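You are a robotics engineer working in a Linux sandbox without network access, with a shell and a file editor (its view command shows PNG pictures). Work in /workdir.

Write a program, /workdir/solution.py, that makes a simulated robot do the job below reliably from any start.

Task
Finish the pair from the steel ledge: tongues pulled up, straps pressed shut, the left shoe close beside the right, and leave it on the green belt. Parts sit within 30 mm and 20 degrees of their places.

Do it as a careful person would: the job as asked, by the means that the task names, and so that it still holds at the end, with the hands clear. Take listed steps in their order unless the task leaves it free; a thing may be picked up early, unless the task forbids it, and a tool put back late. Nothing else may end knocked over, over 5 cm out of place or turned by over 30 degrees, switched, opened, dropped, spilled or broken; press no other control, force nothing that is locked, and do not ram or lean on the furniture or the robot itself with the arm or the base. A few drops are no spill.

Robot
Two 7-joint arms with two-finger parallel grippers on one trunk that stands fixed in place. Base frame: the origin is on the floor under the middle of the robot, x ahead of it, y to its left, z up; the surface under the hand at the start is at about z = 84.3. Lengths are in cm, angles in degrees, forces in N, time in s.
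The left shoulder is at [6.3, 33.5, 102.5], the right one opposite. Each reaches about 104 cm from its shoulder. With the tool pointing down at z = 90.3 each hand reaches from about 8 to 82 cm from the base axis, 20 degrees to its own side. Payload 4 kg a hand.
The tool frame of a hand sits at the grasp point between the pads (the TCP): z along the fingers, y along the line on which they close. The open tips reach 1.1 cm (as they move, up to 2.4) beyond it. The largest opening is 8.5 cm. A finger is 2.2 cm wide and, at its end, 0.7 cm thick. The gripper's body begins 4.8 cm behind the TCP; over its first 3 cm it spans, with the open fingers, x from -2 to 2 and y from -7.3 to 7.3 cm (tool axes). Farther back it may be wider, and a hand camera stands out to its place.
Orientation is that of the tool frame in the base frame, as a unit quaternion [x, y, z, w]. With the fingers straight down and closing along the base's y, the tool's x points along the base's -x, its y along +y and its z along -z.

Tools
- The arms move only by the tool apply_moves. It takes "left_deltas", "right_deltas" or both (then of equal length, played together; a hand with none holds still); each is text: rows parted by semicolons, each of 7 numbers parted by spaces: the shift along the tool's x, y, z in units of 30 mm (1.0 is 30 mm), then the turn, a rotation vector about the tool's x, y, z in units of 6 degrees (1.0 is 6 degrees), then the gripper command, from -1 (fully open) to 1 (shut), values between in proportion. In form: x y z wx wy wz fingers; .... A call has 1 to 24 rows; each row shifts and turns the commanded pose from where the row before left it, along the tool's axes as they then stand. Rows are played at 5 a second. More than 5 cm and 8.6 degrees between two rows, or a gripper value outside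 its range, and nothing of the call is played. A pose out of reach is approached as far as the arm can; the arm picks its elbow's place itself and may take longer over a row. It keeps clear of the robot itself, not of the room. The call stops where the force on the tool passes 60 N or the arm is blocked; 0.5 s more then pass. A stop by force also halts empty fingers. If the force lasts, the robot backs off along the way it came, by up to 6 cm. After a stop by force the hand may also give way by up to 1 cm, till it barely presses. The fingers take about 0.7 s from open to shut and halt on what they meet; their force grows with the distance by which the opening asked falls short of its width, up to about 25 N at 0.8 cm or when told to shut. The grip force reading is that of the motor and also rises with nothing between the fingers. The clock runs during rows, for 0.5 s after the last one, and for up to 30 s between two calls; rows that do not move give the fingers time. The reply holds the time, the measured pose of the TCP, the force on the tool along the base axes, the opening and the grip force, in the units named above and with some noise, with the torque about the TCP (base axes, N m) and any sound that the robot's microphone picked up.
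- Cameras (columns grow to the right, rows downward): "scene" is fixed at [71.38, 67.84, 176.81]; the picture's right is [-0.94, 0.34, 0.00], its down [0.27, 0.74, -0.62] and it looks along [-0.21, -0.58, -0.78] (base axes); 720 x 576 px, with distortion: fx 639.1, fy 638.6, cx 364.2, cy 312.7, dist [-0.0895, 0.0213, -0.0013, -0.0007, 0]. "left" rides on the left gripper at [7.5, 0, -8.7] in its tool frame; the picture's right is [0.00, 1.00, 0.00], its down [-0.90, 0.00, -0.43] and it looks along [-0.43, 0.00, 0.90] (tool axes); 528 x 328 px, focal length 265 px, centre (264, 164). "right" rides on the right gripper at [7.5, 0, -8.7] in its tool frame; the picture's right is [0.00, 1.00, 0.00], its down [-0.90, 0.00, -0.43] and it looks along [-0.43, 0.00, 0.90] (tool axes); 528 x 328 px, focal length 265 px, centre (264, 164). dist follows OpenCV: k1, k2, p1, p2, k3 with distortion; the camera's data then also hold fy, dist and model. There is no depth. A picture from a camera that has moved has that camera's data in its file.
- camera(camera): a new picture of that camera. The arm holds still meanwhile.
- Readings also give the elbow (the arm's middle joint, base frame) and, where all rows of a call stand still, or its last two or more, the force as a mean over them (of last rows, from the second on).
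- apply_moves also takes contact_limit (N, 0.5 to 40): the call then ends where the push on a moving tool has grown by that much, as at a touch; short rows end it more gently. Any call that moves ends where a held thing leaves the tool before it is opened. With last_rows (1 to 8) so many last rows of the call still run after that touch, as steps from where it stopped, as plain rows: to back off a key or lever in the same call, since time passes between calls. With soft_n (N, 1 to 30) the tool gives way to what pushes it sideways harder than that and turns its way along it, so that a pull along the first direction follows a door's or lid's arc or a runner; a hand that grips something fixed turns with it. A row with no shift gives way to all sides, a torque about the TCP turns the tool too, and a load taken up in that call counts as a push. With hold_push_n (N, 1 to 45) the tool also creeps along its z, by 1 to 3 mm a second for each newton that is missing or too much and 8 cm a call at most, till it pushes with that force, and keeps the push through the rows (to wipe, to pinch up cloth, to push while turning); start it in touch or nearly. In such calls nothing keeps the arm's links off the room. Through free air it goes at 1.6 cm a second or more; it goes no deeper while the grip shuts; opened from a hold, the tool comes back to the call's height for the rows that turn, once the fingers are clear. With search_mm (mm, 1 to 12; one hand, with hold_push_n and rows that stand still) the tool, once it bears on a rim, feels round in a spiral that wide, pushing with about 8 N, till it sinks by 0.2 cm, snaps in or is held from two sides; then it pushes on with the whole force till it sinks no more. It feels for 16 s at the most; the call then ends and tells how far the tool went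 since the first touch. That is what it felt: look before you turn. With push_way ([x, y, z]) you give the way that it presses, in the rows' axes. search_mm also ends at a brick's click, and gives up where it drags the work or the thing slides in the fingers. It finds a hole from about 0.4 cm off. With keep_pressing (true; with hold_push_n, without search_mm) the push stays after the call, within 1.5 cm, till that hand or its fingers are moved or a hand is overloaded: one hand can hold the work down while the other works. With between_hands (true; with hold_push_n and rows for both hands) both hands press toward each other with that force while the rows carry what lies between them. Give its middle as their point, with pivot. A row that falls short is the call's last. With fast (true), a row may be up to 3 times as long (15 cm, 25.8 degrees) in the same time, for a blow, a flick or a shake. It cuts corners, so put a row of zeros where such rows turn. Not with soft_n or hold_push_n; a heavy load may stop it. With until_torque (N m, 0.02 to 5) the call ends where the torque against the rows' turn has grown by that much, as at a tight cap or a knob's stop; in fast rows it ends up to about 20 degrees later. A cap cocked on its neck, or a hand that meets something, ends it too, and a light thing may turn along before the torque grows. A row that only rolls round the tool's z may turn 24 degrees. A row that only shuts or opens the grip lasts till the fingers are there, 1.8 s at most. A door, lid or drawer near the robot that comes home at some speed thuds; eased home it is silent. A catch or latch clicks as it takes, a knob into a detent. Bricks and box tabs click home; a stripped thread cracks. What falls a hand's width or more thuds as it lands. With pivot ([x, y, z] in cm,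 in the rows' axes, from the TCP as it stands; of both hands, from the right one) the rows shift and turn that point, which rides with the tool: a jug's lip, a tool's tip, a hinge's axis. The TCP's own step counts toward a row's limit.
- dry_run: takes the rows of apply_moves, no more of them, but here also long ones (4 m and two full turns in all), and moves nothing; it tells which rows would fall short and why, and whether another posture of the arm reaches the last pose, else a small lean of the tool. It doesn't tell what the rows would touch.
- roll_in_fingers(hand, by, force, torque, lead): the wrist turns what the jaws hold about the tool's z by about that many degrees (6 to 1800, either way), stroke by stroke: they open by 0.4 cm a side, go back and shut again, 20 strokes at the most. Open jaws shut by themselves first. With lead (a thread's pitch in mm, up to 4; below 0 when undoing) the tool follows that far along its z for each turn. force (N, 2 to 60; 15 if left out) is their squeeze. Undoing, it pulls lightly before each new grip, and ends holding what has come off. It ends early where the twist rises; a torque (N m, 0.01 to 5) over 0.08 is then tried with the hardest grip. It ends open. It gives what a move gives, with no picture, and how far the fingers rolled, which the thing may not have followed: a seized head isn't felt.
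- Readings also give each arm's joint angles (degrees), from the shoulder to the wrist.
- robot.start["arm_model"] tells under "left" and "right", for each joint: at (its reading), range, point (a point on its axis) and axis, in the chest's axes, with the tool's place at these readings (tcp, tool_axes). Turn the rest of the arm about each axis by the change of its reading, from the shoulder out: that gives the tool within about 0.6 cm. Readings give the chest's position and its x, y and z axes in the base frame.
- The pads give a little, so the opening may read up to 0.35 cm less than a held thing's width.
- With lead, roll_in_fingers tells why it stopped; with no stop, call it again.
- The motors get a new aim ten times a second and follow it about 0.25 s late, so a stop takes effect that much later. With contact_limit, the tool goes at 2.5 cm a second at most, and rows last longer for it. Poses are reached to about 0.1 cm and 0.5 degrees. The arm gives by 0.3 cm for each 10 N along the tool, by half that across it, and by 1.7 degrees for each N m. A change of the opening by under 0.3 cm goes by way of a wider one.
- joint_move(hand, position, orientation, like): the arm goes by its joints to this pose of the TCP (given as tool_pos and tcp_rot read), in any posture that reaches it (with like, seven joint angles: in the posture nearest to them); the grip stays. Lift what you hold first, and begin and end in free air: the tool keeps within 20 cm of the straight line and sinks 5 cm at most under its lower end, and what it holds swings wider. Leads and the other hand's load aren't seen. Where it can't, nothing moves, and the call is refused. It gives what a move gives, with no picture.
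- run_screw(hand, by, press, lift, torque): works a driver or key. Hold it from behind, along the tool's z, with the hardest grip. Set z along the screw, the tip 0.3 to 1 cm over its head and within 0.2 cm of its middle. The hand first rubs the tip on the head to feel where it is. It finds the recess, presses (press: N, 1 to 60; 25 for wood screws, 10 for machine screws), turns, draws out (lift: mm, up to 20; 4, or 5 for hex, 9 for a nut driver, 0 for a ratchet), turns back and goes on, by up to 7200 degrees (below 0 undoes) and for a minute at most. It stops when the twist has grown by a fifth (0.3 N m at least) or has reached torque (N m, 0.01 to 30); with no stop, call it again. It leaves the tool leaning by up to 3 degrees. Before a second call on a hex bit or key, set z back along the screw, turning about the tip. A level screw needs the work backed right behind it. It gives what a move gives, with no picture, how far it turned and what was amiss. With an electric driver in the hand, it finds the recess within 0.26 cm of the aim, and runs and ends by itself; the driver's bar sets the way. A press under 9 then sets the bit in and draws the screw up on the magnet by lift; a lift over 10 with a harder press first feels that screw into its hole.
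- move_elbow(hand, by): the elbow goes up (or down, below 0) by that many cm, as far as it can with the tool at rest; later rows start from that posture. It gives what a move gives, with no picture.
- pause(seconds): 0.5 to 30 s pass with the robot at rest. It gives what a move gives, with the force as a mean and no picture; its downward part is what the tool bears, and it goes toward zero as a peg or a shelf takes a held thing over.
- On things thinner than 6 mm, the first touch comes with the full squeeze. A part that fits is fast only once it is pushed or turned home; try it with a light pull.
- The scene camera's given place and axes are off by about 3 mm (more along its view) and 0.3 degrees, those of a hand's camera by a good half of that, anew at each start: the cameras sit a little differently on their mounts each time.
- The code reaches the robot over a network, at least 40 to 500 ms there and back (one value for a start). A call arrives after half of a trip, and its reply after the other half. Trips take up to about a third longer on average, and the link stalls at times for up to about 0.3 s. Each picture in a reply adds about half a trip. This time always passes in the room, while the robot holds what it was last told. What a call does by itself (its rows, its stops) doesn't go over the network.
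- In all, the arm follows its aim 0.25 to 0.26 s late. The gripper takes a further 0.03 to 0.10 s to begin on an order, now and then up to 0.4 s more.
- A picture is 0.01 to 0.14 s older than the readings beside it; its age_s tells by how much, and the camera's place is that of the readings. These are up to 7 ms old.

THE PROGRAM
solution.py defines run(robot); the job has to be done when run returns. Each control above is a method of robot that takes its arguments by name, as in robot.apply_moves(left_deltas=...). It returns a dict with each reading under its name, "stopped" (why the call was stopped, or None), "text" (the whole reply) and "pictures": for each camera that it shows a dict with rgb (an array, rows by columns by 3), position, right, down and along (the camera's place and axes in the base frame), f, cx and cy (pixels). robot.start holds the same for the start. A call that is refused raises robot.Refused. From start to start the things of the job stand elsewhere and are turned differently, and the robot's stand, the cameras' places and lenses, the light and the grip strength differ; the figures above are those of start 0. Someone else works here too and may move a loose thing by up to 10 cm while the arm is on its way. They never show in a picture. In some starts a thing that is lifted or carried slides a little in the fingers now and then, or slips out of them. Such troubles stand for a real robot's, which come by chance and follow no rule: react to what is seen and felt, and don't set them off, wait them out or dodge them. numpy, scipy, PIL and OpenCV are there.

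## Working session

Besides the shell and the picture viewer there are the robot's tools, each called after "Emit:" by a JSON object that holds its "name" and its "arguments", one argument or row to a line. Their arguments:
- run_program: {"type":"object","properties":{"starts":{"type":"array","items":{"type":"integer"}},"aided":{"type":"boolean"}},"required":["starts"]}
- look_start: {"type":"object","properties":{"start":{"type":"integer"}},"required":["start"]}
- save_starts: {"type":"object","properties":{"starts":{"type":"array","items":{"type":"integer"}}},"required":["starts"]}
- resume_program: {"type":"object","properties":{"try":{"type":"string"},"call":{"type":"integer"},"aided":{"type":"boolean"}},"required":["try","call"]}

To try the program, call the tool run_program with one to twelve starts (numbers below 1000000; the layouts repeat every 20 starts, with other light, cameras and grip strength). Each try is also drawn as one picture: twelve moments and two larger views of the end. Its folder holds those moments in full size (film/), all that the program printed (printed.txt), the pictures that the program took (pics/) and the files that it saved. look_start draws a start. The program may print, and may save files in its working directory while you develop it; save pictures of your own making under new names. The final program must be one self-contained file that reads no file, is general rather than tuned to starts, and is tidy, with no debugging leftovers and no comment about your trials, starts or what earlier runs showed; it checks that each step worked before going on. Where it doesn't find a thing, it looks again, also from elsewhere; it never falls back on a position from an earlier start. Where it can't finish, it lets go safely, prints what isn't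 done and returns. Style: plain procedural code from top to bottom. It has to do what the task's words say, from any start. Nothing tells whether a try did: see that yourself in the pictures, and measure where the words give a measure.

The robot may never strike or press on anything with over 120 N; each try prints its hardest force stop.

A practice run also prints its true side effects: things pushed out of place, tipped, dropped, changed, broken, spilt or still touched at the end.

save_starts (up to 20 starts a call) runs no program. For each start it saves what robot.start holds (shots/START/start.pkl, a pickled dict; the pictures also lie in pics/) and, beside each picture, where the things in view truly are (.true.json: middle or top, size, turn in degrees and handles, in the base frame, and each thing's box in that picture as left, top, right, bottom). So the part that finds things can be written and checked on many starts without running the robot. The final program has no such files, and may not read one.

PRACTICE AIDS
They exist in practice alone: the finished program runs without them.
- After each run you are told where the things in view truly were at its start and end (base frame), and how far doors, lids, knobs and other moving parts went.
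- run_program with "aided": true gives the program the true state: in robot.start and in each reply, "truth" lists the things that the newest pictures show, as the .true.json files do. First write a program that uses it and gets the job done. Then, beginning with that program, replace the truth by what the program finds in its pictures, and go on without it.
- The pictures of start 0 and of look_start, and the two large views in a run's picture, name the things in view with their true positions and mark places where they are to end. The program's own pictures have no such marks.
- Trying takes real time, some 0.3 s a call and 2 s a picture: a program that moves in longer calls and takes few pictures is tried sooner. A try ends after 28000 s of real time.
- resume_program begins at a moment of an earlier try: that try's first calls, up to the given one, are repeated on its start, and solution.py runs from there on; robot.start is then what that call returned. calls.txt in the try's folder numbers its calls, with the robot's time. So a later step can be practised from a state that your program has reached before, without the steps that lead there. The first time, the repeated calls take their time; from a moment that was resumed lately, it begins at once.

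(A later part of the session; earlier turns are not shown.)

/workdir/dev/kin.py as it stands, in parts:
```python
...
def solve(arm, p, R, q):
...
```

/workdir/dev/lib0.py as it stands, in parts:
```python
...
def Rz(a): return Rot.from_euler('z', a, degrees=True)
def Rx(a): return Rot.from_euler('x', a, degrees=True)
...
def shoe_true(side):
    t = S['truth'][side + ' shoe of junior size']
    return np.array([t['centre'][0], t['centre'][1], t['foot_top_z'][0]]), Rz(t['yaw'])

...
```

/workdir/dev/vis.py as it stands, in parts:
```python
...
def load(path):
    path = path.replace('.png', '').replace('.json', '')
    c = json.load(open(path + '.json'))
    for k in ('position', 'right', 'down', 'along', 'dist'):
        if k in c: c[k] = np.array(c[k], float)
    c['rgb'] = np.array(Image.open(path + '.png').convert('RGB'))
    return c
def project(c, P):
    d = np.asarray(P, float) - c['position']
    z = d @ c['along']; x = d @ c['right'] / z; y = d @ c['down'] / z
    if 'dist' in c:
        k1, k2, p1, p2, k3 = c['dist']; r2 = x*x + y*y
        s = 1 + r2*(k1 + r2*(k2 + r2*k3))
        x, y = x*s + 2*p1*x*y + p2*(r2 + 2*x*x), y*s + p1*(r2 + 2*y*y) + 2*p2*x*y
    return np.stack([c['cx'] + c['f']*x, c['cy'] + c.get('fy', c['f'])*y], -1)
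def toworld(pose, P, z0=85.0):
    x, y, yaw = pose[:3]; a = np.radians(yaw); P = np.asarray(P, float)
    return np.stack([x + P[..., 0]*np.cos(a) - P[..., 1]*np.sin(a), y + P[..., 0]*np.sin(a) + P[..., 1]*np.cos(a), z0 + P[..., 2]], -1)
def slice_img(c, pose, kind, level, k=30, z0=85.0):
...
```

View /tmp/a.png

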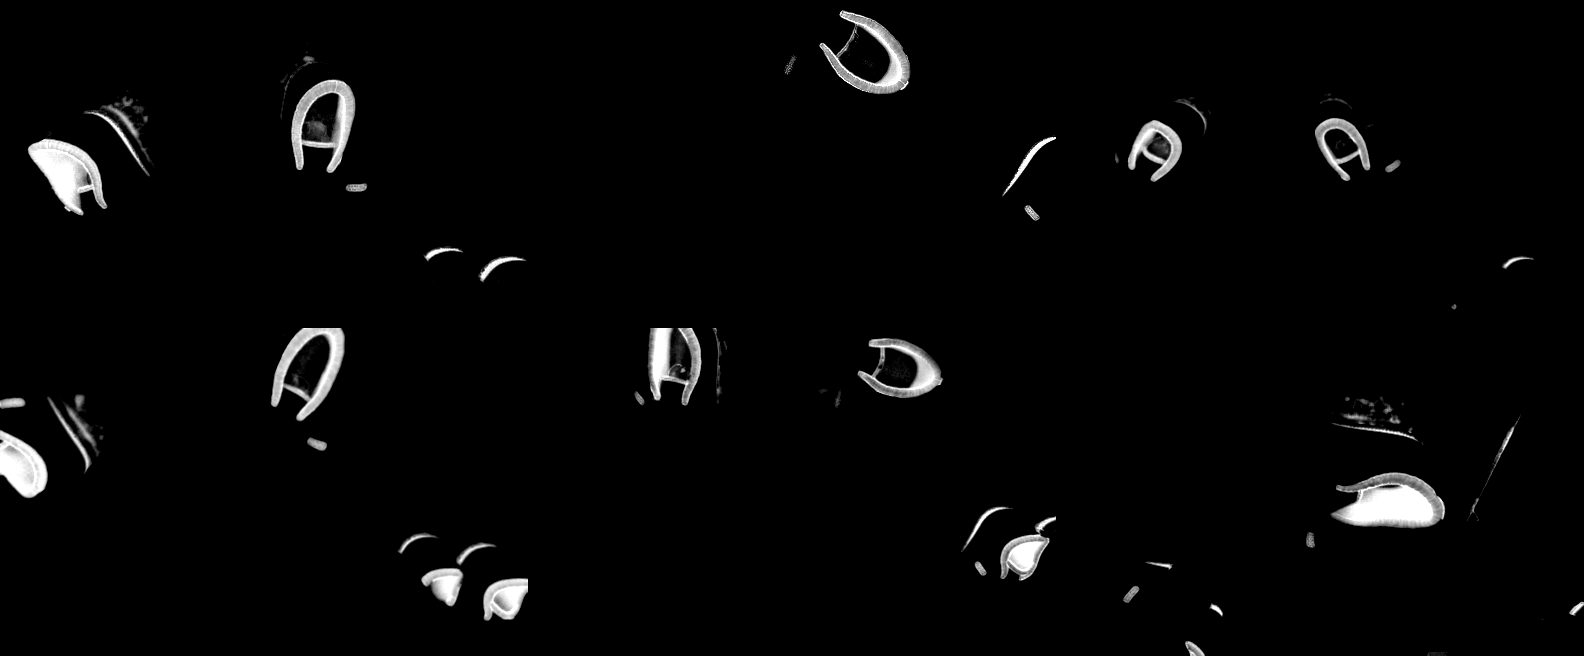

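```bash
cd /workdir; cat > /tmp/carve.py <<'EOF'
import sys; sys.path.insert(0,'dev')
from vis import *
pose=(48.7,21.0,-97)
cams=[load(f) for f in sorted(glob.glob('runs/003_start3/pics/*_left.png'))]
g=np.stack(np.meshgrid(np.arange(-4,4,.08),np.arange(-11.5,0,.08),np.arange(5,10.5,.08),indexing='ij'),-1).reshape(-1,3)
W=toworld(pose,g); ok=np.zeros(len(g)); n=np.zeros(len(g))
for c in cams:
    im=c['rgb'].astype(float); R,G,B=im[...,0],im[...,1],im[...,2]
    m=((R-np.maximum(G*1.3,B))>25)&(G>0.33*R)&(R>110)
    uv=project(c,W).astype(int); ins=(uv[:,0]>=0)&(uv[:,0]<528)&(uv[:,1]>=0)&(uv[:,1]<328)
    ok+=np.where(ins,m[uv[:,1].clip(0,327),uv[:,0].clip(0,527)],1)
P=g[ok>=len(cams)-1]
print(len(P))
ang=np.degrees(np.arctan2(P[:,0],-(P[:,1]+6)))
for a in range(-170,171,10):
    s=P[np.abs(ang-a)<3]
    if len(s): print(a,s.mean(0).round(2),s.std(0).round(2),len(s))
EOF
python3 /tmp/carve.py
```

```text
20907
-160 [-1.57 -1.8   8.4 ] [0.08 0.26 0.2 ] 225
-150 [-1.88 -2.75  8.4 ] [0.11 0.21 0.23] 319
-140 [-2.12 -3.48  8.24] [0.14 0.19 0.25] 309
-130 [-2.24 -4.13  8.06] [0.17 0.17 0.29] 308
-120 [-2.3  -4.67  7.9 ] [0.2  0.15 0.31] 299
-110 [-2.34 -5.14  7.79] [0.22 0.11 0.36] 317
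-100 [-2.32 -5.59  7.69] [0.24 0.09 0.4 ] 328
-90 [-2.28 -5.98  7.67] [0.24 0.07 0.39] 340
-80 [-2.24 -6.39  7.68] [0.24 0.08 0.4 ] 324
-70 [-2.16 -6.79  7.79] [0.23 0.11 0.4 ] 329
-60 [-2.05 -7.18  7.9 ] [0.21 0.15 0.36] 330
-50 [-1.9  -7.58  8.05] [0.19 0.17 0.31] 298
-40 [-1.71 -8.04  8.2 ] [0.16 0.21 0.34] 468
-30 [-1.43 -8.47  8.42] [0.13 0.24 0.33] 469
-20 [-1.07 -8.93  8.68] [0.11 0.22 0.28] 407
-10 [-0.57 -9.24  8.9 ] [0.1  0.23 0.28] 381
0 [-0.01 -9.36  9.04] [0.11 0.19 0.27] 369
10 [ 0.6  -9.33  8.96] [0.1  0.17 0.3 ] 367
20 [ 1.12 -9.08  8.79] [0.11 0.17 0.33] 459
30 [ 1.55 -8.68  8.46] [0.11 0.16 0.36] 445
40 [ 1.86 -8.21  8.16] [0.12 0.16 0.4 ] 475
50 [ 2.09 -7.75  7.96] [0.13 0.14 0.47] 515
60 [ 2.26 -7.31  7.78] [0.15 0.12 0.46] 490
70 [ 2.38 -6.87  7.72] [0.16 0.09 0.46] 450
80 [ 2.45 -6.43  7.6 ] [0.16 0.08 0.44] 407
90 [ 2.51 -5.99  7.6 ] [0.16 0.07 0.41] 377
100 [ 2.54 -5.55  7.65] [0.15 0.08 0.43] 410
110 [ 2.54 -5.07  7.73] [0.14 0.1  0.43] 420
120 [ 2.52 -4.54  7.87] [0.14 0.12 0.46] 459
130 [ 2.43 -3.97  8.09] [0.12 0.14 0.41] 435
140 [ 2.26 -3.32  8.31] [0.1  0.16 0.34] 402
150 [ 2.   -2.55  8.48] [0.09 0.19 0.27] 360
160 [ 1.68 -1.58  8.31] [0.07 0.21 0.2 ] 202
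```

```bash
cd /workdir; cat > dev/see.py <<'EOF'
import cv2

LEDGE_Z, BELT_Z = 85.0, 84.3
# Half of the orange collar, from its front tip to the heel: x, y, z, radius.
COLLAR_HALF = np.array([
    [1.58, -1.35, 8.25, 0.20], [1.90, -2.50, 8.45, 0.26], [2.20, -3.45, 8.27, 0.32], [2.40, -4.60, 7.90, 0.38],
    [2.42, -5.80, 7.65, 0.42], [2.25, -6.90, 7.75, 0.42], [1.90, -7.90, 8.10, 0.42], [1.40, -8.70, 8.55, 0.42],
    [0.75, -9.20, 8.88, 0.42], [0.00, -9.36, 9.02, 0.42]])


def collar_curve(half, count=61):
    knots = np.vstack([half, half[-2::-1] * [-1, 1, 1, 1]])
    return CubicSpline(np.linspace(0, 1, len(knots)), knots)(np.linspace(0, 1, count))


from scipy.interpolate import CubicSpline
COLLAR = collar_curve(COLLAR_HALF)


def placed(pose, points):
    """Points of a shoe in the base frame; pose is x, y, z, yaw (any number of leading axes)."""
    pose, points = np.asarray(pose, float)[..., None, :], np.asarray(points, float)
    c, s = np.cos(np.radians(pose[..., 3])), np.sin(np.radians(pose[..., 3]))
    x, y, z = points[..., 0], points[..., 1], points[..., 2]
    return np.stack([pose[..., 0] + c * x - s * y, pose[..., 1] + s * x + c * y, pose[..., 2] + z + 0 * c], -1)


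def distort(pic, x, y):
    k1, k2, p1, p2, k3 = pic.get('dist', np.zeros(5))
    r2 = np.minimum(x * x + y * y, 1.5)
    s = 1 + r2 * (k1 + r2 * (k2 + r2 * k3))
    return x * s + 2 * p1 * x * y + p2 * (r2 + 2 * x * x), y * s + p1 * (r2 + 2 * y * y) + 2 * p2 * x * y


def project(pic, points):
    """Pixels of points, and the pixels that one cm spans there."""
    d = points - pic['position']
    depth = np.maximum(d @ pic['along'], 1.0)
    x, y = distort(pic, d @ pic['right'] / depth, d @ pic['down'] / depth)
    return np.stack([pic['cx'] - 0.5 + pic['f'] * x, pic['cy'] - 0.5 + pic.get('fy', pic['f']) * y], -1), pic['f'] / depth


def on_level(pic, pixels, z):
    """Where the rays through these pixels meet the level z."""
    pixels = np.asarray(pixels, float)
    u, v = (pixels[..., 0] + 0.5 - pic['cx']) / pic['f'], (pixels[..., 1] + 0.5 - pic['cy']) / pic.get('fy', pic['f'])
    x, y = u, v
    for _ in range(4):
        du, dv = distort(pic, x, y)
        x, y = x + u - du, y + v - dv
    ray = pic['along'] + x[..., None] * pic['right'] + y[..., None] * pic['down']
    return pic['position'] + ray * ((z - pic['position'][2]) / np.minimum(ray[..., 2:], -0.02))


def sample(image, pixels):
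    flat = pixels.reshape(-1, pixels.shape[-2], 2).astype(np.float32)
    return cv2.remap(image, flat[..., 0], flat[..., 1], cv2.INTER_LINEAR).reshape(pixels.shape[:-1])


def in_view(pic, pixels, border=2):
    rows, cols = pic['rgb'].shape[:2]
    return (pixels[..., 0] > border) & (pixels[..., 0] < cols - 1 - border) & (pixels[..., 1] > border) & (pixels[..., 1] < rows - 1 - border)


def prepared(pic):
    pic = dict(pic)
    for key in ('position', 'right', 'down', 'along'):
        pic[key] = np.asarray(pic[key], float)
    r, g, b = cv2.split(cv2.GaussianBlur(np.asarray(pic['rgb'], np.float32), (0, 0), 0.6))
    pic['orange'] = np.maximum(r - np.maximum(g, b), 0)
    pic['mask'] = ((r - np.maximum(1.3 * g, b)) / (r + 25) > 0.13).astype(np.float32)
    pic['bright'] = (r + g + b) / 3
    return pic


def collar_outline(pic, pose, collar=None):
    """The collar's outer edge in the picture, and the outward direction there."""
    collar = COLLAR if collar is None else collar
    pixels, scale = project(pic, placed(pose, collar[:, :3]))
    along = np.gradient(pixels, axis=-2)
    out = np.stack([along[..., 1], -along[..., 0]], -1) / (np.linalg.norm(along, axis=-1, keepdims=True) + 1e-9)
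    return pixels + out * (collar[:, 3] * scale)[..., None], out, scale


def collar_edges(pic, pose, reach, collar=None):
    """Where the orange really ends, within reach (cm) of the collar's expected outer edge."""
    edge, out, scale = collar_outline(pic, pose, collar)
    span = max(2.5, reach * scale.mean())
    steps = np.arange(-span - 2, span + 2.01, 0.5)
    line = edge[:, None] + out[:, None] * steps[:, None]
    orange, mask = sample(pic['orange'], line), sample(pic['mask'], line)
    drop = (orange[:, 2:-6] - orange[:, 6:-2]) * (1.05 - mask[:, 8:])
    k = drop.argmax(1).clip(1, drop.shape[1] - 2)
    i = np.arange(len(k))
    a, b, c = (orange[i, k + j + 2] - orange[i, k + j + 6] for j in (-1, 0, 1))
    shift = steps[k + 4] + 0.25 * np.clip((c - a) / np.maximum(2 * b - a - c, 1e-3), -2, 2)
    found = (drop[i, k] > 14) & (mask[i, k + 2] > 0.4) & in_view(pic, edge, 3)
    return edge + out * shift[:, None], out, found, scale


def fit_collar(pic, pose):
    """The pose that lays the collar on its picture, and the share of its edge that agrees."""
    pose = np.array(pose, float)
    for reach in (0.9, 0.6, 0.4, 0.25, 0.25):
        seen, out, found, scale = collar_edges(pic, pose, reach)
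        if found.sum() < 10:
            return pose, 0.0
        for _ in range(2):
            trial = pose + np.array([[0, 0, 0, 0], [0.01, 0, 0, 0], [0, 0.01, 0, 0], [0, 0, 0, 0.1]])
            miss = ((collar_outline(pic, trial)[0] - seen) * out).sum(-1)
            slope = (miss[1:] - miss[0]).T / 0.01
            weight = found / (1 + (miss[0] / max(0.6, 0.3 * reach * scale.mean())) ** 2)
            step = np.linalg.solve((slope.T * weight) @ slope + 0.05 * scale.mean() ** 2 * np.eye(3), -(slope.T * weight) @ miss[0])
            pose += [step[0], step[1], 0, 10 * step[2]]
    miss = ((collar_outline(pic, pose)[0] - seen) * out).sum(-1)
    return pose, float(np.mean(found * np.exp(-(miss / np.maximum(0.9, 0.13 * scale)) ** 2)))
EOF
cat > dev/bundle.py <<'EOF'
import sys; sys.path.insert(0,'dev')
from vis import load, glob, Image
exec(open('dev/lib0.py').read()); exec(open('dev/see.py').read())
from scipy.optimize import least_squares
def truth(s):
    th={t['name']:t for c in ('scene','left','right') for t in json.load(open(f'shots/{s}/pics/000_{c}.true.json'))['things']}
    return {k:np.array([*th[k+' shoe of junior size']['centre'][:2],85.0,th[k+' shoe of junior size']['yaw']]) for k in ('left','right')}
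if __name__=='__main__':
    obs=[]
    for f in sorted(glob.glob('runs/003_start3/pics/*_left.png'))[1:]: obs.append((prepared(load(f)),truth(3)['left'],'left',3))
    for s in range(20):
        for c in ('left','right'):
            pic=prepared(load(f'shots/{s}/pics/000_{c}'))
            for k,p in truth(s).items():
                if in_view(pic,collar_outline(pic,p)[0]).all() and fit_collar(pic,p)[1]>0.5: obs.append((pic,p,k,s*2+100+(c=='left')))
    print(len(obs))
    half=COLLAR_HALF.copy(); groups=sorted({(o[2],o[3]) for o in obs}); off=np.zeros((len(groups),4))
    for it in range(4):
        col=collar_curve(half); E=[]
        for pic,p,k,g in obs:
            E.append(collar_edges(pic,p+off[groups.index((k,g))],0.45 if it==0 else 0.25,col))
        def res(v):
            h=v[:40].reshape(10,4).copy(); h[-1,0]=0; o=v[40:].reshape(-1,4); col=collar_curve(h); r=[]
            for (pic,p,k,g),(seen,out,found,scale) in zip(obs,E):
                r.append((((collar_outline(pic,p+o[groups.index((k,g))],col)[0]-seen)*out).sum(-1)*found)/0.5)
            r.append((o/[0.17,0.17,0.15,0.35]).ravel()*2); r.append((np.diff(h[:,3],2)/0.01)); r.append(np.diff(h[:,2],3)/0.2); r.append((h-COLLAR_HALF).ravel()/[1,0.25,1,0.1][0]*np.tile([1,8,1,10],10))
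            return np.concatenate(r)
        v=least_squares(res,np.concatenate([half.ravel(),off.ravel()]),loss='soft_l1',max_nfev=6).x
        half=v[:40].reshape(10,4); half[-1,0]=0; off=v[40:].reshape(-1,4)
    print(repr(half.round(2)))
    COLLAR=collar_curve(half)
    for k in ('left','right'):
        D=[]
        for pic,p,kk,g in obs:
            if kk!=k: continue
            q,sc=fit_collar(pic,p); d=Rz(-p[3]).apply((q-p)[:3]); D.append([d[0],d[1],q[3]-p[3],sc])
        D=np.array(D); print(k,len(D),D.mean(0).round(2),D.std(0).round(2)); 
        if k=='left': print(D[:9].round(2))
EOF
time python3 dev/bundle.py
```

```text
49
array([[ 1.73, -1.37,  8.41,  0.05],
       [ 2.05, -2.39,  8.55,  0.09],
       [ 2.39, -3.46,  8.29,  0.13],
       [ 2.59, -4.55,  7.9 ,  0.18],
       [ 2.58, -5.71,  7.63,  0.22],
       [ 2.41, -6.9 ,  7.7 ,  0.26],
       [ 2.02, -7.96,  8.03,  0.3 ],
       [ 1.5 , -8.69,  8.43,  0.34],
       [ 0.83, -9.23,  8.85,  0.37],
       [ 0.  , -9.4 ,  9.07,  0.41]])
left 26 [0.08 0.02 0.23 0.93] [0.12 0.11 0.36 0.05]
[[ 0.06  0.03  0.28  0.94]
 [ 0.08  0.    0.2   0.78]
 [ 0.06 -0.01  0.45  0.94]
 [ 0.13  0.    0.14  0.96]
 [ 0.11  0.04  0.38  0.95]
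 [ 0.12  0.03  0.3   0.93]
 [ 0.08  0.05  0.27  0.9 ]
 [ 0.1   0.04  0.38  0.99]
 [ 0.1   0.08  0.13  0.97]]
right 23 [-0.04  0.01  0.22  0.9 ] [0.16 0.2  0.64 0.06]
real	0m17.873s
user	0m18.513s
sys	0m1.523s
```

```bash
cd /workdir; sed -i 's/np.tile(\[1,8,1,10\],10)/np.tile([1,8,1,150],10)/' dev/bundle.py; python3 dev/bundle.py | grep -v '^ *\[*\[ 0.[01][0-9]* .*0\.9' ; python3 -c "
import sys; sys.path.insert(0,'dev')
from vis import *
pose=(48.7,21.0,-96.8)
L=lambda n: load(f'runs/003_start3/pics/{n:03d}_left')
def S(n):
    import glob
    c=load(f'shots/{n}/pics/000_scene'); return c
a=np.vstack([np.hstack([slice_img(L(14),pose,'x',3.3),slice_img(L(2),pose,'z',2.0)]),np.hstack([slice_img(load('shots/15/pics/000_scene'),(37.5,22.4,90),'x',-3.5),slice_img(L(21),pose,'z',2.0)])])
Image.fromarray(a).save('/tmp/a.png')
"
```

```text
49
array([[ 1.58, -1.34,  8.34,  0.2 ],
       [ 1.9 , -2.44,  8.5 ,  0.25],
       [ 2.22, -3.49,  8.23,  0.31],
       [ 2.41, -4.57,  7.83,  0.36],
       [ 2.4 , -5.76,  7.56,  0.4 ],
       [ 2.25, -6.9 ,  7.64,  0.41],
       [ 1.89, -7.94,  7.98,  0.42],
       [ 1.37, -8.7 ,  8.43,  0.42],
       [ 0.77, -9.21,  8.81,  0.42],
       [ 0.  , -9.39,  9.02,  0.42]])
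left 26 [ 0.07 -0.    0.23  0.92] [0.12 0.11 0.41 0.06]
 [ 0.08 -0.04  0.21  0.8 ]
 [ 0.07  0.04  0.53  0.89]
right 23 [-0.05 -0.01  0.19  0.89] [0.15 0.19 0.6  0.08]
```

View /tmp/a.png

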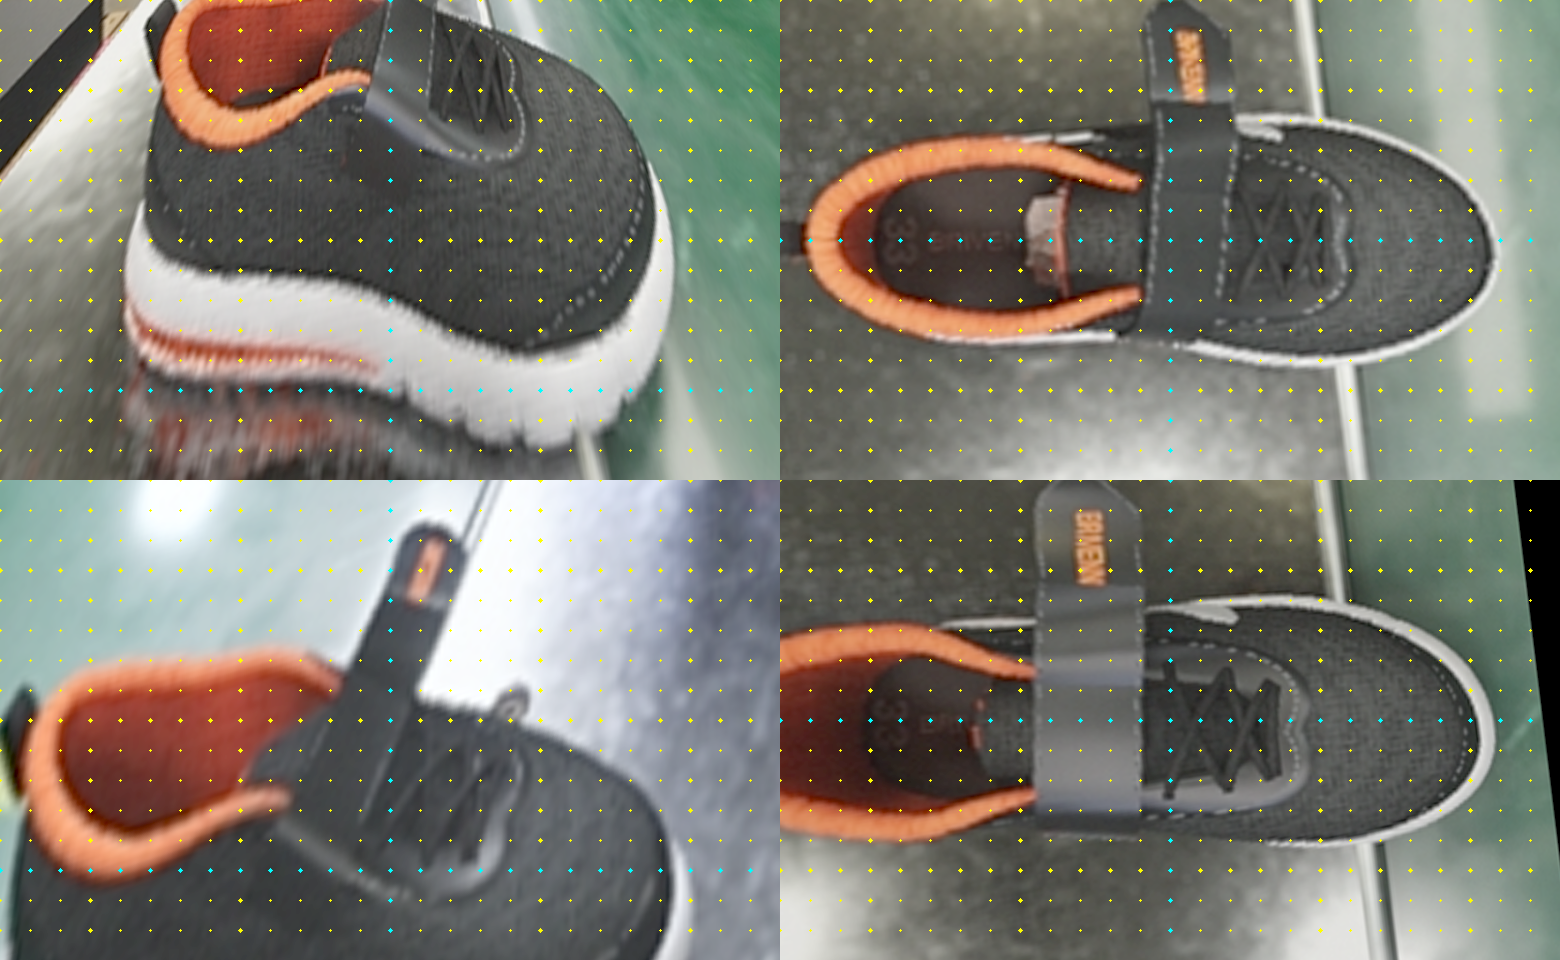

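```bash
cd /workdir; python3 - <<'EOF'
s=open('dev/see.py').read()
a=s.index('COLLAR_HALF = '); b=s.index('def collar_curve')
s=s[:a]+'''COLLAR_HALF = np.array([
    [1.58, -1.34, 8.34, 0.20], [1.90, -2.44, 8.50, 0.25], [2.22, -3.49, 8.23, 0.31], [2.41, -4.57, 7.83, 0.36],
    [2.40, -5.76, 7.56, 0.40], [2.25, -6.90, 7.64, 0.41], [1.89, -7.94, 7.98, 0.42], [1.37, -8.70, 8.43, 0.42],
    [0.77, -9.21, 8.81, 0.42], [0.00, -9.39, 9.02, 0.42]])
# Points of the black upper, and of the white sole's rim.
UPPER = np.array([[x, y, z] for y, z, half in ((1.5, 6.8, 1.6), (3.5, 5.8, 2.0), (5.5, 4.9, 2.2), (7.5, 4.3, 1.6), (8.8, 3.9, 0.7))
                  for x in (-half, 0, half)])
RIM = np.array([[side * x, y, 2.0] for x, y in ((0.8, 10.5), (2.3, 9.2), (3.4, 7.3), (4.0, 5.0), (3.8, 2.0), (3.3, -2.0),
                                                 (3.3, -5.5), (2.8, -8.3), (1.3, -10.1)) for side in (-1, 1)])


'''+s[b:]
s+='''

def body_agrees(pic, pose):
    """From 0 to 1: how well a black upper on a white sole shows at this pose."""
    upper = project(pic, placed(pose, UPPER))[0]
    rim = project(pic, placed(pose, RIM))[0]
    seen = in_view(pic, upper)
    if seen.sum() < 5:
        return 0.5
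    bright, colour = sample(pic['bright'], upper)[seen], sample(pic['colour'], upper)[seen]
    level = np.median(bright)
    black = np.mean((bright < min(level + 25, 115)) & (colour < 14 + 0.2 * bright))
    white = np.sum((sample(pic['bright'], rim) > level + 55) & (sample(pic['colour'], rim) < 50))
    return 0.6 * black + 0.4 * min(1.0, white / 6)


def shoes_in(pic, z):
    """Every upright shoe in the picture, as (score, pose), the best first."""
    count, labels, stats, centres = cv2.connectedComponentsWithStats(pic['mask'].astype(np.uint8))
    shifts = np.arange(-2.1, 2.2, 0.6)
    grid = np.array([[x, y, 0, yaw] for yaw in range(0, 360, 12) for x in shifts for y in shifts], float)
    grid[:, :2] -= placed(grid * [0, 0, 0, 1], [[0, -6.0, 0]])[:, 0, :2]
    found = []
    for k in range(1, count):
        middle = on_level(pic, centres[k], z + 7.5)
        scale = project(pic, middle)[1]
        if not (4 < stats[k, cv2.CC_STAT_AREA] / scale ** 2 < 70 and 5 < middle[0] < 110 and abs(middle[1]) < 90):
            continue
        blob = cv2.GaussianBlur((labels == k).astype(np.float32), (0, 0), 0.25 * scale)
        poses = grid + [middle[0], middle[1], z, 0]
        edge, out, _ = collar_outline(pic, poses, COLLAR[::2])
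        match = (sample(blob, edge - out * 0.4 * scale) - sample(blob, edge + out * 0.6 * scale)).mean(1).reshape(30, -1)
        fits = []
        for turn in np.argsort(-match.max(1))[:8]:
            pose, share = fit_collar(pic, poses[turn * match.shape[1] + match[turn].argmax()])
            fits.append((share * (0.4 + 0.6 * body_agrees(pic, pose)), pose))
        found.append(max(fits, key=lambda fit: fit[0]))
    return sorted(found, key=lambda fit: -fit[0])
'''
s=s.replace("    pic['bright'] = (r + g + b) / 3\n","    pic['bright'] = (r + g + b) / 3\n    pic['colour'] = np.maximum(np.maximum(r, g), b) - np.minimum(np.minimum(r, g), b)\n")
open('dev/see.py','w').write(s)
EOF
cat > dev/evdet.py <<'EOF'
exec(open('dev/bundle.py').read().split("if __name__")[0])
wrap=lambda a:(a+180)%360-180
for s in map(int,sys.argv[1:]):
    T=truth(s); line='%2d'%s
    for c in ('scene','left','right'):
        pic=prepared(load(f'shots/{s}/pics/000_{c}')); line+=' |'
        for sc,p in shoes_in(pic,85.0):
            if sc<0.3: continue
            k=min(T,key=lambda k:np.linalg.norm((T[k]-p)[:2])); d=np.linalg.norm((T[k]-p)[:2]); a=wrap(p[3]-T[k][3])
            line+=' %s%.2f(%.1f,%.0f)'%(k[0].upper(),sc,d,a) if d<2 and abs(a)<12 else ' ?%.2f[%.0f,%.0f,%.0f]'%(sc,p[0],p[1],wrap(p[3]))
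    print(line)
EOF
time python3 dev/evdet.py $(seq 0 19)
```

```text
 0 | R0.98(0.2,0) L0.92(0.2,1) | R0.94(0.3,0) L0.91(0.1,0) ?0.81[65,48,-96] |
 1 | R0.95(1.0,-0) L0.93(0.9,0) ?0.92[79,65,-93] ?0.83[77,54,-92] ?0.36[31,36,-179] | L0.88(0.1,1) R0.84(0.3,-1) ?0.42[77,64,-94] | R0.82(0.2,0)
 2 | L0.93(0.7,1) R0.81(0.9,2) ?0.76[71,43,-89] ?0.70[73,53,-93] | L0.91(0.3,-0) ?0.69[70,43,-96] R0.53(0.4,-1) | R0.93(0.1,-0)
 3 | R0.89(0.6,1) ?0.89[76,43,-93] ?0.88[78,54,-93] L0.86(0.8,0) ?0.43[29,30,92] | L0.96(0.1,-0) R0.88(0.2,0) | R0.84(0.1,1)
 4 | R0.96(0.2,1) L0.89(0.1,-1) ?0.71[62,43,-95] ?0.40[63,54,-91] | L0.67(0.2,-0) |
 5 | R0.95(0.0,0) L0.93(0.2,0) ?0.49[61,44,-94] | L0.98(0.1,1) ?0.81[60,43,-96] R0.34(0.1,0) | R0.45(0.3,-1)
 6 | R0.90(0.7,0) L0.79(0.7,-0) ?0.66[66,49,-95] | L0.88(0.4,0) R0.80(0.3,1) ?0.69[65,48,-95] ?0.59[67,58,-96] | R0.95(0.0,1)
 7 | R0.92(1.1,0) L0.92(1.2,0) ?0.87[62,52,-95] ?0.33[63,63,-96] | L0.95(0.1,1) ?0.75[60,53,-96] R0.68(0.2,1) | R0.80(0.2,0)
 8 | L0.90(1.3,1) R0.87(1.7,-1) ?0.60[62,49,-95] ?0.31[36,23,-167] | L0.73(0.3,-0) ?0.72[60,48,-97] R0.48(0.1,-0) |
 9 | R0.75(0.6,0) L0.70(0.6,0) | L0.91(0.2,-0) R0.89(0.3,-0) ?0.79[72,54,-95] | R0.60(0.1,-0)
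10 | R0.89(0.6,1) L0.71(0.5,-0) ?0.32[31,38,95] | R0.97(0.5,1) L0.86(0.3,0) | R0.78(0.5,1)
11 | L0.90(1.5,-3) R0.87(1.1,-0) ?0.76[73,55,-95] ?0.76[71,45,-90] ?0.37[71,39,-15] | L0.66(0.1,-1) ?0.50[70,44,-92] ?0.45[72,55,-88] R0.41(0.1,-2) | R0.95(0.2,-0)
12 | R0.93(0.5,-0) L0.92(0.3,0) ?0.90[71,54,-94] ?0.31[73,65,-95] | R0.91(0.3,1) L0.87(0.1,-0) ?0.51[72,64,-97] | R0.88(0.1,-1)
13 | R0.92(0.5,1) ?0.88[76,44,-94] L0.82(0.4,-0) ?0.31[32,47,-6] | L0.96(0.1,0) R0.59(0.3,-0) | R0.94(0.1,-1)
14 | L0.93(0.8,-0) R0.88(0.7,-0) ?0.86[62,59,-95] | ?0.84[60,58,-96] ?0.38[62,69,-95] |
15 | L0.90(0.3,0) R0.66(0.4,-1) ?0.47[60,54,-96] | L0.92(0.2,0) R0.62(0.2,-0) ?0.55[60,53,-94] |
16 | ?0.90[76,55,-95] L0.89(0.4,0) R0.86(0.4,0) ?0.48[78,65,-94] ?0.33[29,66,-177] | | R0.92(0.2,0)
17 | R0.97(0.5,0) L0.90(0.4,1) ?0.33[66,44,-95] ?0.30[64,-93,-175] | L0.96(0.2,-0) R0.91(0.2,-0) ?0.77[65,43,-96] | R0.84(0.3,0)
18 | L0.97(0.5,0) R0.94(0.3,-1) ?0.68[66,44,-95] | L0.93(0.2,-0) R0.81(0.3,-0) ?0.66[67,53,-96] ?0.46[65,43,-93] | R0.93(0.1,0)
19 | L0.97(0.7,0) R0.95(0.8,-1) ?0.40[70,44,-95] | L0.90(0.1,1) ?0.65[72,54,-93] ?0.52[70,43,-94] | R0.62(0.2,-0)
real	0m11.247s
user	0m11.198s
sys	0m0.261s
```

```bash
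cd /workdir; cat > /tmp/m.py <<'EOF'
exec(open('dev/bundle.py').read().split("if __name__")[0])
def belt_edges(pic):
    xs,ys=np.meshgrid(np.arange(20,115,0.5),np.arange(-35,35,1.0),indexing='ij')
    px=project(pic,np.stack([xs,ys,np.full_like(xs,84.3)],-1))[0]
    r,g,b=cv2.split(cv2.GaussianBlur(pic['rgb'].astype(np.float32),(0,0),1))
    green=((g-r>12+0.1*g)&(g-b>0.03*g)).astype(np.float32)
    v=in_view(pic,px); G=sample(green,px)*v
    share=G.sum(1)/np.maximum(v.sum(1),15)
    on=np.flatnonzero(share>0.25)
    return (xs[on[0],0],xs[on[-1],0]) if len(on) else (0,0)
for s in range(0,20):
    bx=[t for t in json.load(open(f'shots/{s}/pics/000_scene.true.json'))['things'] if t['name']=='green belt'][0]['top'][0]
    print(s,[tuple(float(v) for v in np.array(belt_edges(prepared(load(f'shots/{s}/pics/000_{c}'))))-bx) for c in ('scene','left','right')],end=' ;' if s%2==0 else '\n')
def tri(obs):
    A=np.zeros((3,3));b=np.zeros(3)
    for s,px in obs:
        p=prepared(load(f'shots/{s}/pics/000_scene')); d=on_level(p,np.array(px),0)-p['position']; d/=np.linalg.norm(d); M=np.eye(3)-np.outer(d,d); A+=M; b+=M@p['position']
    return np.linalg.solve(A,b)
print('pole foot',tri([(0,(592,279)),(4,(372,202)),(12,(453,207)),(13,(437,160)),(6,(546,273))]))
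# ledge near edge
p=prepared(load('runs/003_start3/pics/002_left')); print('ledge edge',on_level(p,np.array([[100,16],[400,17]]),85.0), 'belt 80')
# tongue rim
ims=[]
for f,pose in (('runs/005_start12/pics/040_left',(40.3,37.3,85,-12)),('runs/005_start12/pics/017_left',(40.2,36.9,85,-12)),('runs/006_start12/pics/029_left',(40.5,35.2,85,-14)),('runs/006_start12/pics/058_right',(43.8,7.1,85,-60)),('runs/003_start3/pics/006_left',(48.7,21,85,-97)),('runs/003_start3/pics/009_left',(48.7,21,85,-97))):
    p=prepared(load(f)); q,sc=fit_collar(p,pose); print(f,q.round(2),round(sc,2),Rz(-q[3]).apply(p['position']-q[:3]).round(1))
    c=project(p,placed(q,[[0,-3,8.5]]))[0][0]; x0,y0=int(c[0])-60,max(0,int(c[1])-50)
    im=cv2.resize(p['rgb'][y0:y0+100,x0:x0+120],None,fx=4,fy=4,interpolation=cv2.INTER_CUBIC)
    th={'040':11.9,'017':-20.8,'029':4.6,'058':8.2}.get(f.split('/')[-1][:3],-55)
    RIMT=np.array([[0,-3.15,9.6],[1,-3.3,9.35],[1.7,-3.4,8.85],[2.1,-3.45,8.4],[1.75,-2.4,8.5],[1.45,-1.4,8.3]]); RIMT=np.vstack([RIMT,RIMT*[-1,1,1]])
    P=Rx(-th).apply(RIMT-[0,-0.9,8.1])+[0,-0.9,8.1]
    for u in project(p,placed(q,P))[0]: cv2.circle(im,(int((u[0]+.5-x0)*4),int((u[1]+.5-y0)*4)),2,(0,255,255),-1)
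    ims.append(im)
Image.fromarray(np.vstack([np.hstack(ims[:3]),np.hstack(ims[3:])])).save('/tmp/a.png')
EOF
python3 /tmp/m.py
```

```text
0 [(-25.0, 24.5), (-22.0, 22.5), (-24.5, 19.5)] ;1 [(-23.5, 25.5), (-22.0, 11.5), (-22.0, 12.5)]
2 [(-24.5, 25.0), (-22.0, 17.5), (-23.5, 21.5)] ;3 [(-24.0, 25.0), (-20.5, 5.5), (-22.5, 9.5)]
4 [(-22.0, 25.0), (-20.0, 25.0), (-21.0, 19.5)] ;5 [(-24.5, 24.5), (-20.0, 25.0), (-20.5, 24.5)]
6 [(-25.0, 24.5), (-23.5, 21.5), (-18.5, 24.0)] ;7 [(-23.5, 25.0), (-17.0, 24.0), (-19.5, 25.5)]
8 [(-23.0, 25.5), (-20.0, 24.5), (-15.5, 24.5)] ;9 [(-25.0, 24.0), (-19.5, 20.0), (-19.5, 16.0)]
10 [(-24.5, 24.5), (-23.5, 9.5), (-23.5, 4.0)] ;11 [(-23.0, 25.0), (-21.0, 17.5), (-22.0, 12.0)]
12 [(-24.5, 25.0), (-22.5, 13.5), (-20.5, 16.0)] ;13 [(-25.0, 24.5), (-21.5, 7.5), (-24.0, 10.5)]
14 [(-24.0, 25.0), (-16.0, 24.5), (-24.5, 25.0)] ;15 [(-13.5, 25.0), (-19.5, 25.0), (-24.5, 18.5)]
16 [(-25.0, 21.5), (-80.0, -80.0), (-22.5, 15.0)] ;17 [(-23.5, 14.0), (-17.5, 20.5), (-19.0, 23.5)]
18 [(-24.0, 24.5), (-20.5, 20.5), (-22.0, 20.5)] ;19 [(-25.5, 23.0), (-22.0, 17.5), (-23.0, 11.5)]
pole foot [-5.61773754 -0.13059134 74.30456591]
ledge edge [[30.12422851 -0.40829274 85.        ]
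 [30.00064619 38.17683966 85.        ]] belt 80
runs/005_start12/pics/040_left [ 40.3   37.28  85.   -12.3 ] 0.66 [-0.1 -4.5 25.9]
runs/005_start12/pics/017_left [ 40.2   36.9   85.   -12.43] 0.66 [ 0.3 -8.5 26. ]
runs/006_start12/pics/029_left [ 40.44  35.25  85.   -13.74] 0.93 [-0.2  6.7 26.9]
runs/006_start12/pics/058_right [ 43.97   7.17  85.   -60.31] 0.96 [ 0.4  7.  26.5]
runs/003_start3/pics/006_left [ 48.68  20.93  85.   -96.62] 0.96 [  1.  -10.1  24.7]
runs/003_start3/pics/009_left [ 48.72  20.86  85.   -97.17] 0.97 [  2.3 -19.   23.1]
```

View /tmp/a.png

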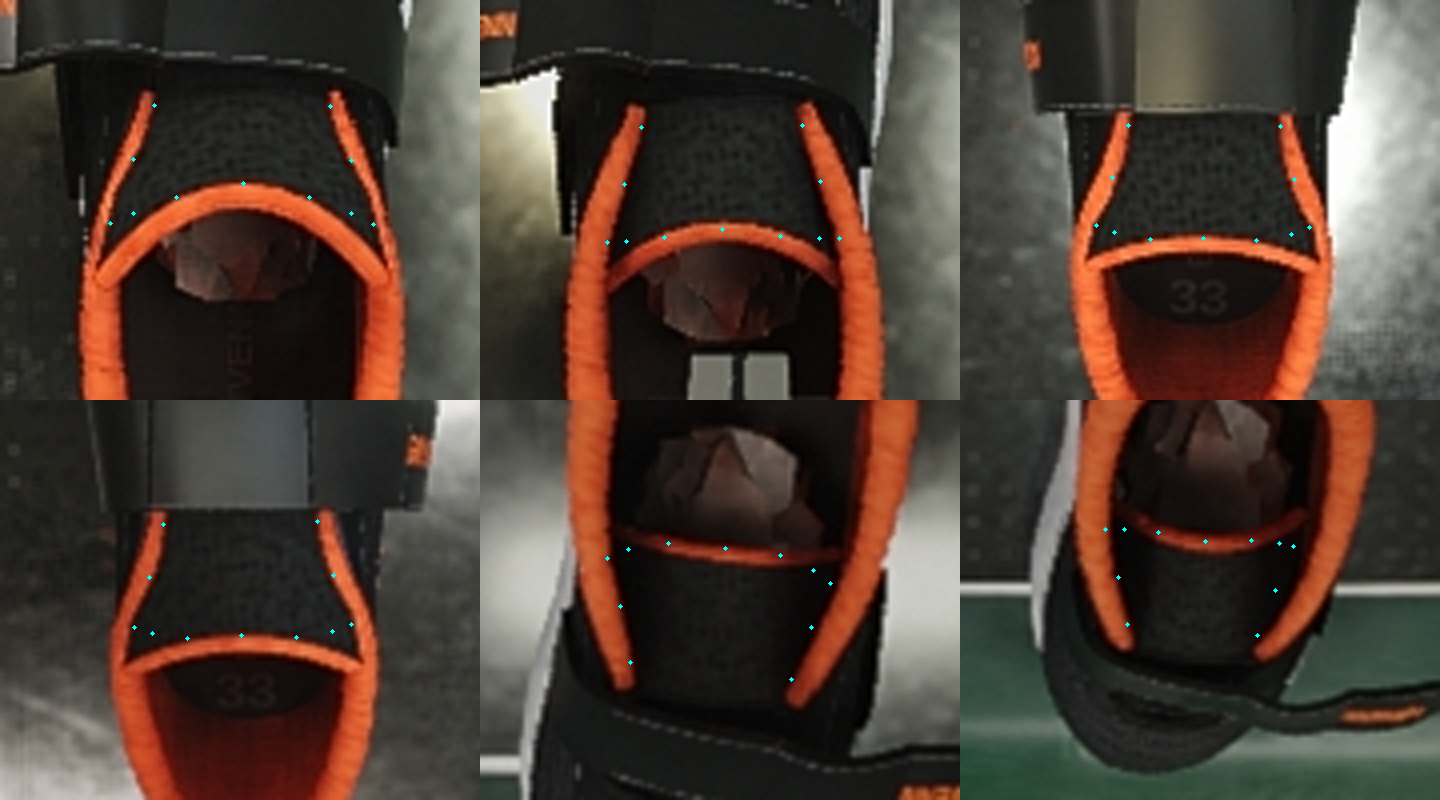

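```bash
cd /workdir; cat > /tmp/m.py <<'EOF'
exec(open('dev/bundle.py').read().split("if __name__")[0])
from scipy.optimize import minimize
D=[('runs/005_start12/pics/040_left',(40.3,37.3,85,-12),11.9),('runs/005_start12/pics/017_left',(40.2,36.9,85,-12),-20.8),('runs/005_start12/pics/063_left',(40.5,38.1,85,-12),-18),
('runs/006_start12/pics/029_left',(40.5,35.2,85,-14),4.6),('runs/006_start12/pics/058_right',(43.8,7.1,85,-60),8.2),('runs/006_start12/pics/010_left',(40.2,35.4,85,-13),4.7),('runs/006_start12/pics/039_right',(44.1,6.9,85,-61),8.2),('runs/005_start12/pics/003_left',(40.3,35.3,85,-13),-55),('runs/006_start12/pics/032_right',(44,6.8,85,-61),-55)]
D+=[(f'runs/003_start3/pics/{n:03d}_left',(48.7,21,85,-97),-55) for n in (2,4,6,9,16)]
D+=[('shots/12/pics/000_scene',(70.5,53.9,84.3,-95),0),('shots/13/pics/000_scene',(75.5,43.9,84.3,-95),0),('shots/14/pics/000_left',(60.5,58.9,84.3,-95),0),('shots/5/pics/000_left',(60.5,43.9,84.3,-95),0)]
O=[]
for f,pose,th in D:
    p=prepared(load(f)); q,sc=fit_collar(p,pose); O.append((p,q,th,cv2.GaussianBlur(p['orange'],(0,0),1.0)))
xs=np.linspace(-1.4,1.4,9); H=np.array([0,-0.9,8.1])
def arch(v,th): return Rx(-th).apply(np.stack([xs,v[0]+v[1]*xs**2,v[2]+v[3]*xs**2],1)-H)+H
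f=lambda v:-sum(np.sqrt(sample(b,project(p,placed(q,arch(v,th)))[0]).mean()) for p,q,th,b in O)
v=minimize(f,[-3.25,-0.15,9.5,-0.25],method='Nelder-Mead').x; print(v.round(3))
ths=np.arange(-60,17,1.0)
for (p,q,th,b),d in zip(O,D):
    sc=np.array([sample(p['orange'],project(p,placed(q,arch(v,t)))[0]).mean() for t in ths])
    print(d[0][-22:],th,ths[sc.argmax()],sc.max().round(),Rz(-q[3]).apply(p['position']-q[:3]).round(),sc[::8].round())
EOF
python3 /tmp/m.py
```

```text
[-3.305 -0.187  9.442 -0.187]
_start12/pics/040_left 11.9 11.0 132.0 [-0. -4. 26.] [ 55.  34.  21.  17.  16.  16.  18.  26.  81. 132.]
_start12/pics/017_left -20.8 -16.0 116.0 [ 0. -8. 26.] [ 83.  62.  49.  48.  68. 108.  99.  10.   0.   0.]
_start12/pics/063_left -18 -24.0 123.0 [ 0. -2. 25.] [  0.   2.  40.  96. 120. 123. 121.  85.  19.   0.]
_start12/pics/029_left 4.6 5.0 112.0 [-0.  7. 27.] [  0.   0.   0.   0.   1.  22.  71. 105. 112. 105.]
start12/pics/058_right 8.2 6.0 104.0 [ 0.  7. 27.] [  0.   0.   0.   0.   0.  12.  51.  89. 104.  99.]
_start12/pics/010_left 4.7 9.0 114.0 [-1.  7. 24.] [  0.   0.   0.   0.   0.   1.  29.  90. 113. 113.]
start12/pics/039_right 8.2 9.0 97.0 [ 1.  7. 24.] [ 0.  0.  0.  0.  0.  1. 16. 58. 91. 95.]
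_start12/pics/003_left -55 -54.0 48.0 [ 0. -3. 33.] [30. 46. 23. 15. 13. 13. 17. 29. 30. 14.]
start12/pics/032_right -55 -57.0 63.0 [-0. -3. 33.] [54. 52. 33. 29. 27. 27. 28. 38. 47. 23.]
3_start3/pics/002_left -55 -57.0 48.0 [ 1. -1. 35.] [42. 36. 20. 17. 17. 16. 16. 17. 25. 33.]
3_start3/pics/004_left -55 -55.0 47.0 [ 0.  0. 24.] [15. 32. 14.  9.  6.  5.  5.  6.  8. 12.]
3_start3/pics/006_left -55 -28.0 63.0 [  1. -10.  25.] [56. 36. 34. 48. 63. 34.  6.  1.  1.  3.]
3_start3/pics/009_left -55 -45.0 74.0 [  2. -19.  23.] [35. 59. 73. 28.  2.  1.  1.  1.  6. 20.]
3_start3/pics/016_left -55 -56.0 55.0 [ 0. -0. 25.] [31. 31. 15. 13. 10.  8.  9. 10. 12. 15.]
hots/12/pics/000_scene 0 5.0 63.0 [ 30.  49. 104.] [15. 14. 11.  6. 10. 28. 48. 59. 62. 59.]
hots/13/pics/000_scene 0 12.0 75.0 [47. 61. 98.] [12. 13. 13. 11.  6. 17. 42. 63. 72. 75.]
shots/14/pics/000_left 0 1.0 105.0 [ 28. -22.  39.] [ 49.  49.  46.  42.  41.  41.  50.  90. 101.  59.]
shots/5/pics/000_left 0 -1.0 100.0 [ 36. -28.  41.] [45. 47. 48. 45. 42. 42. 53. 92. 88. 39.]
```

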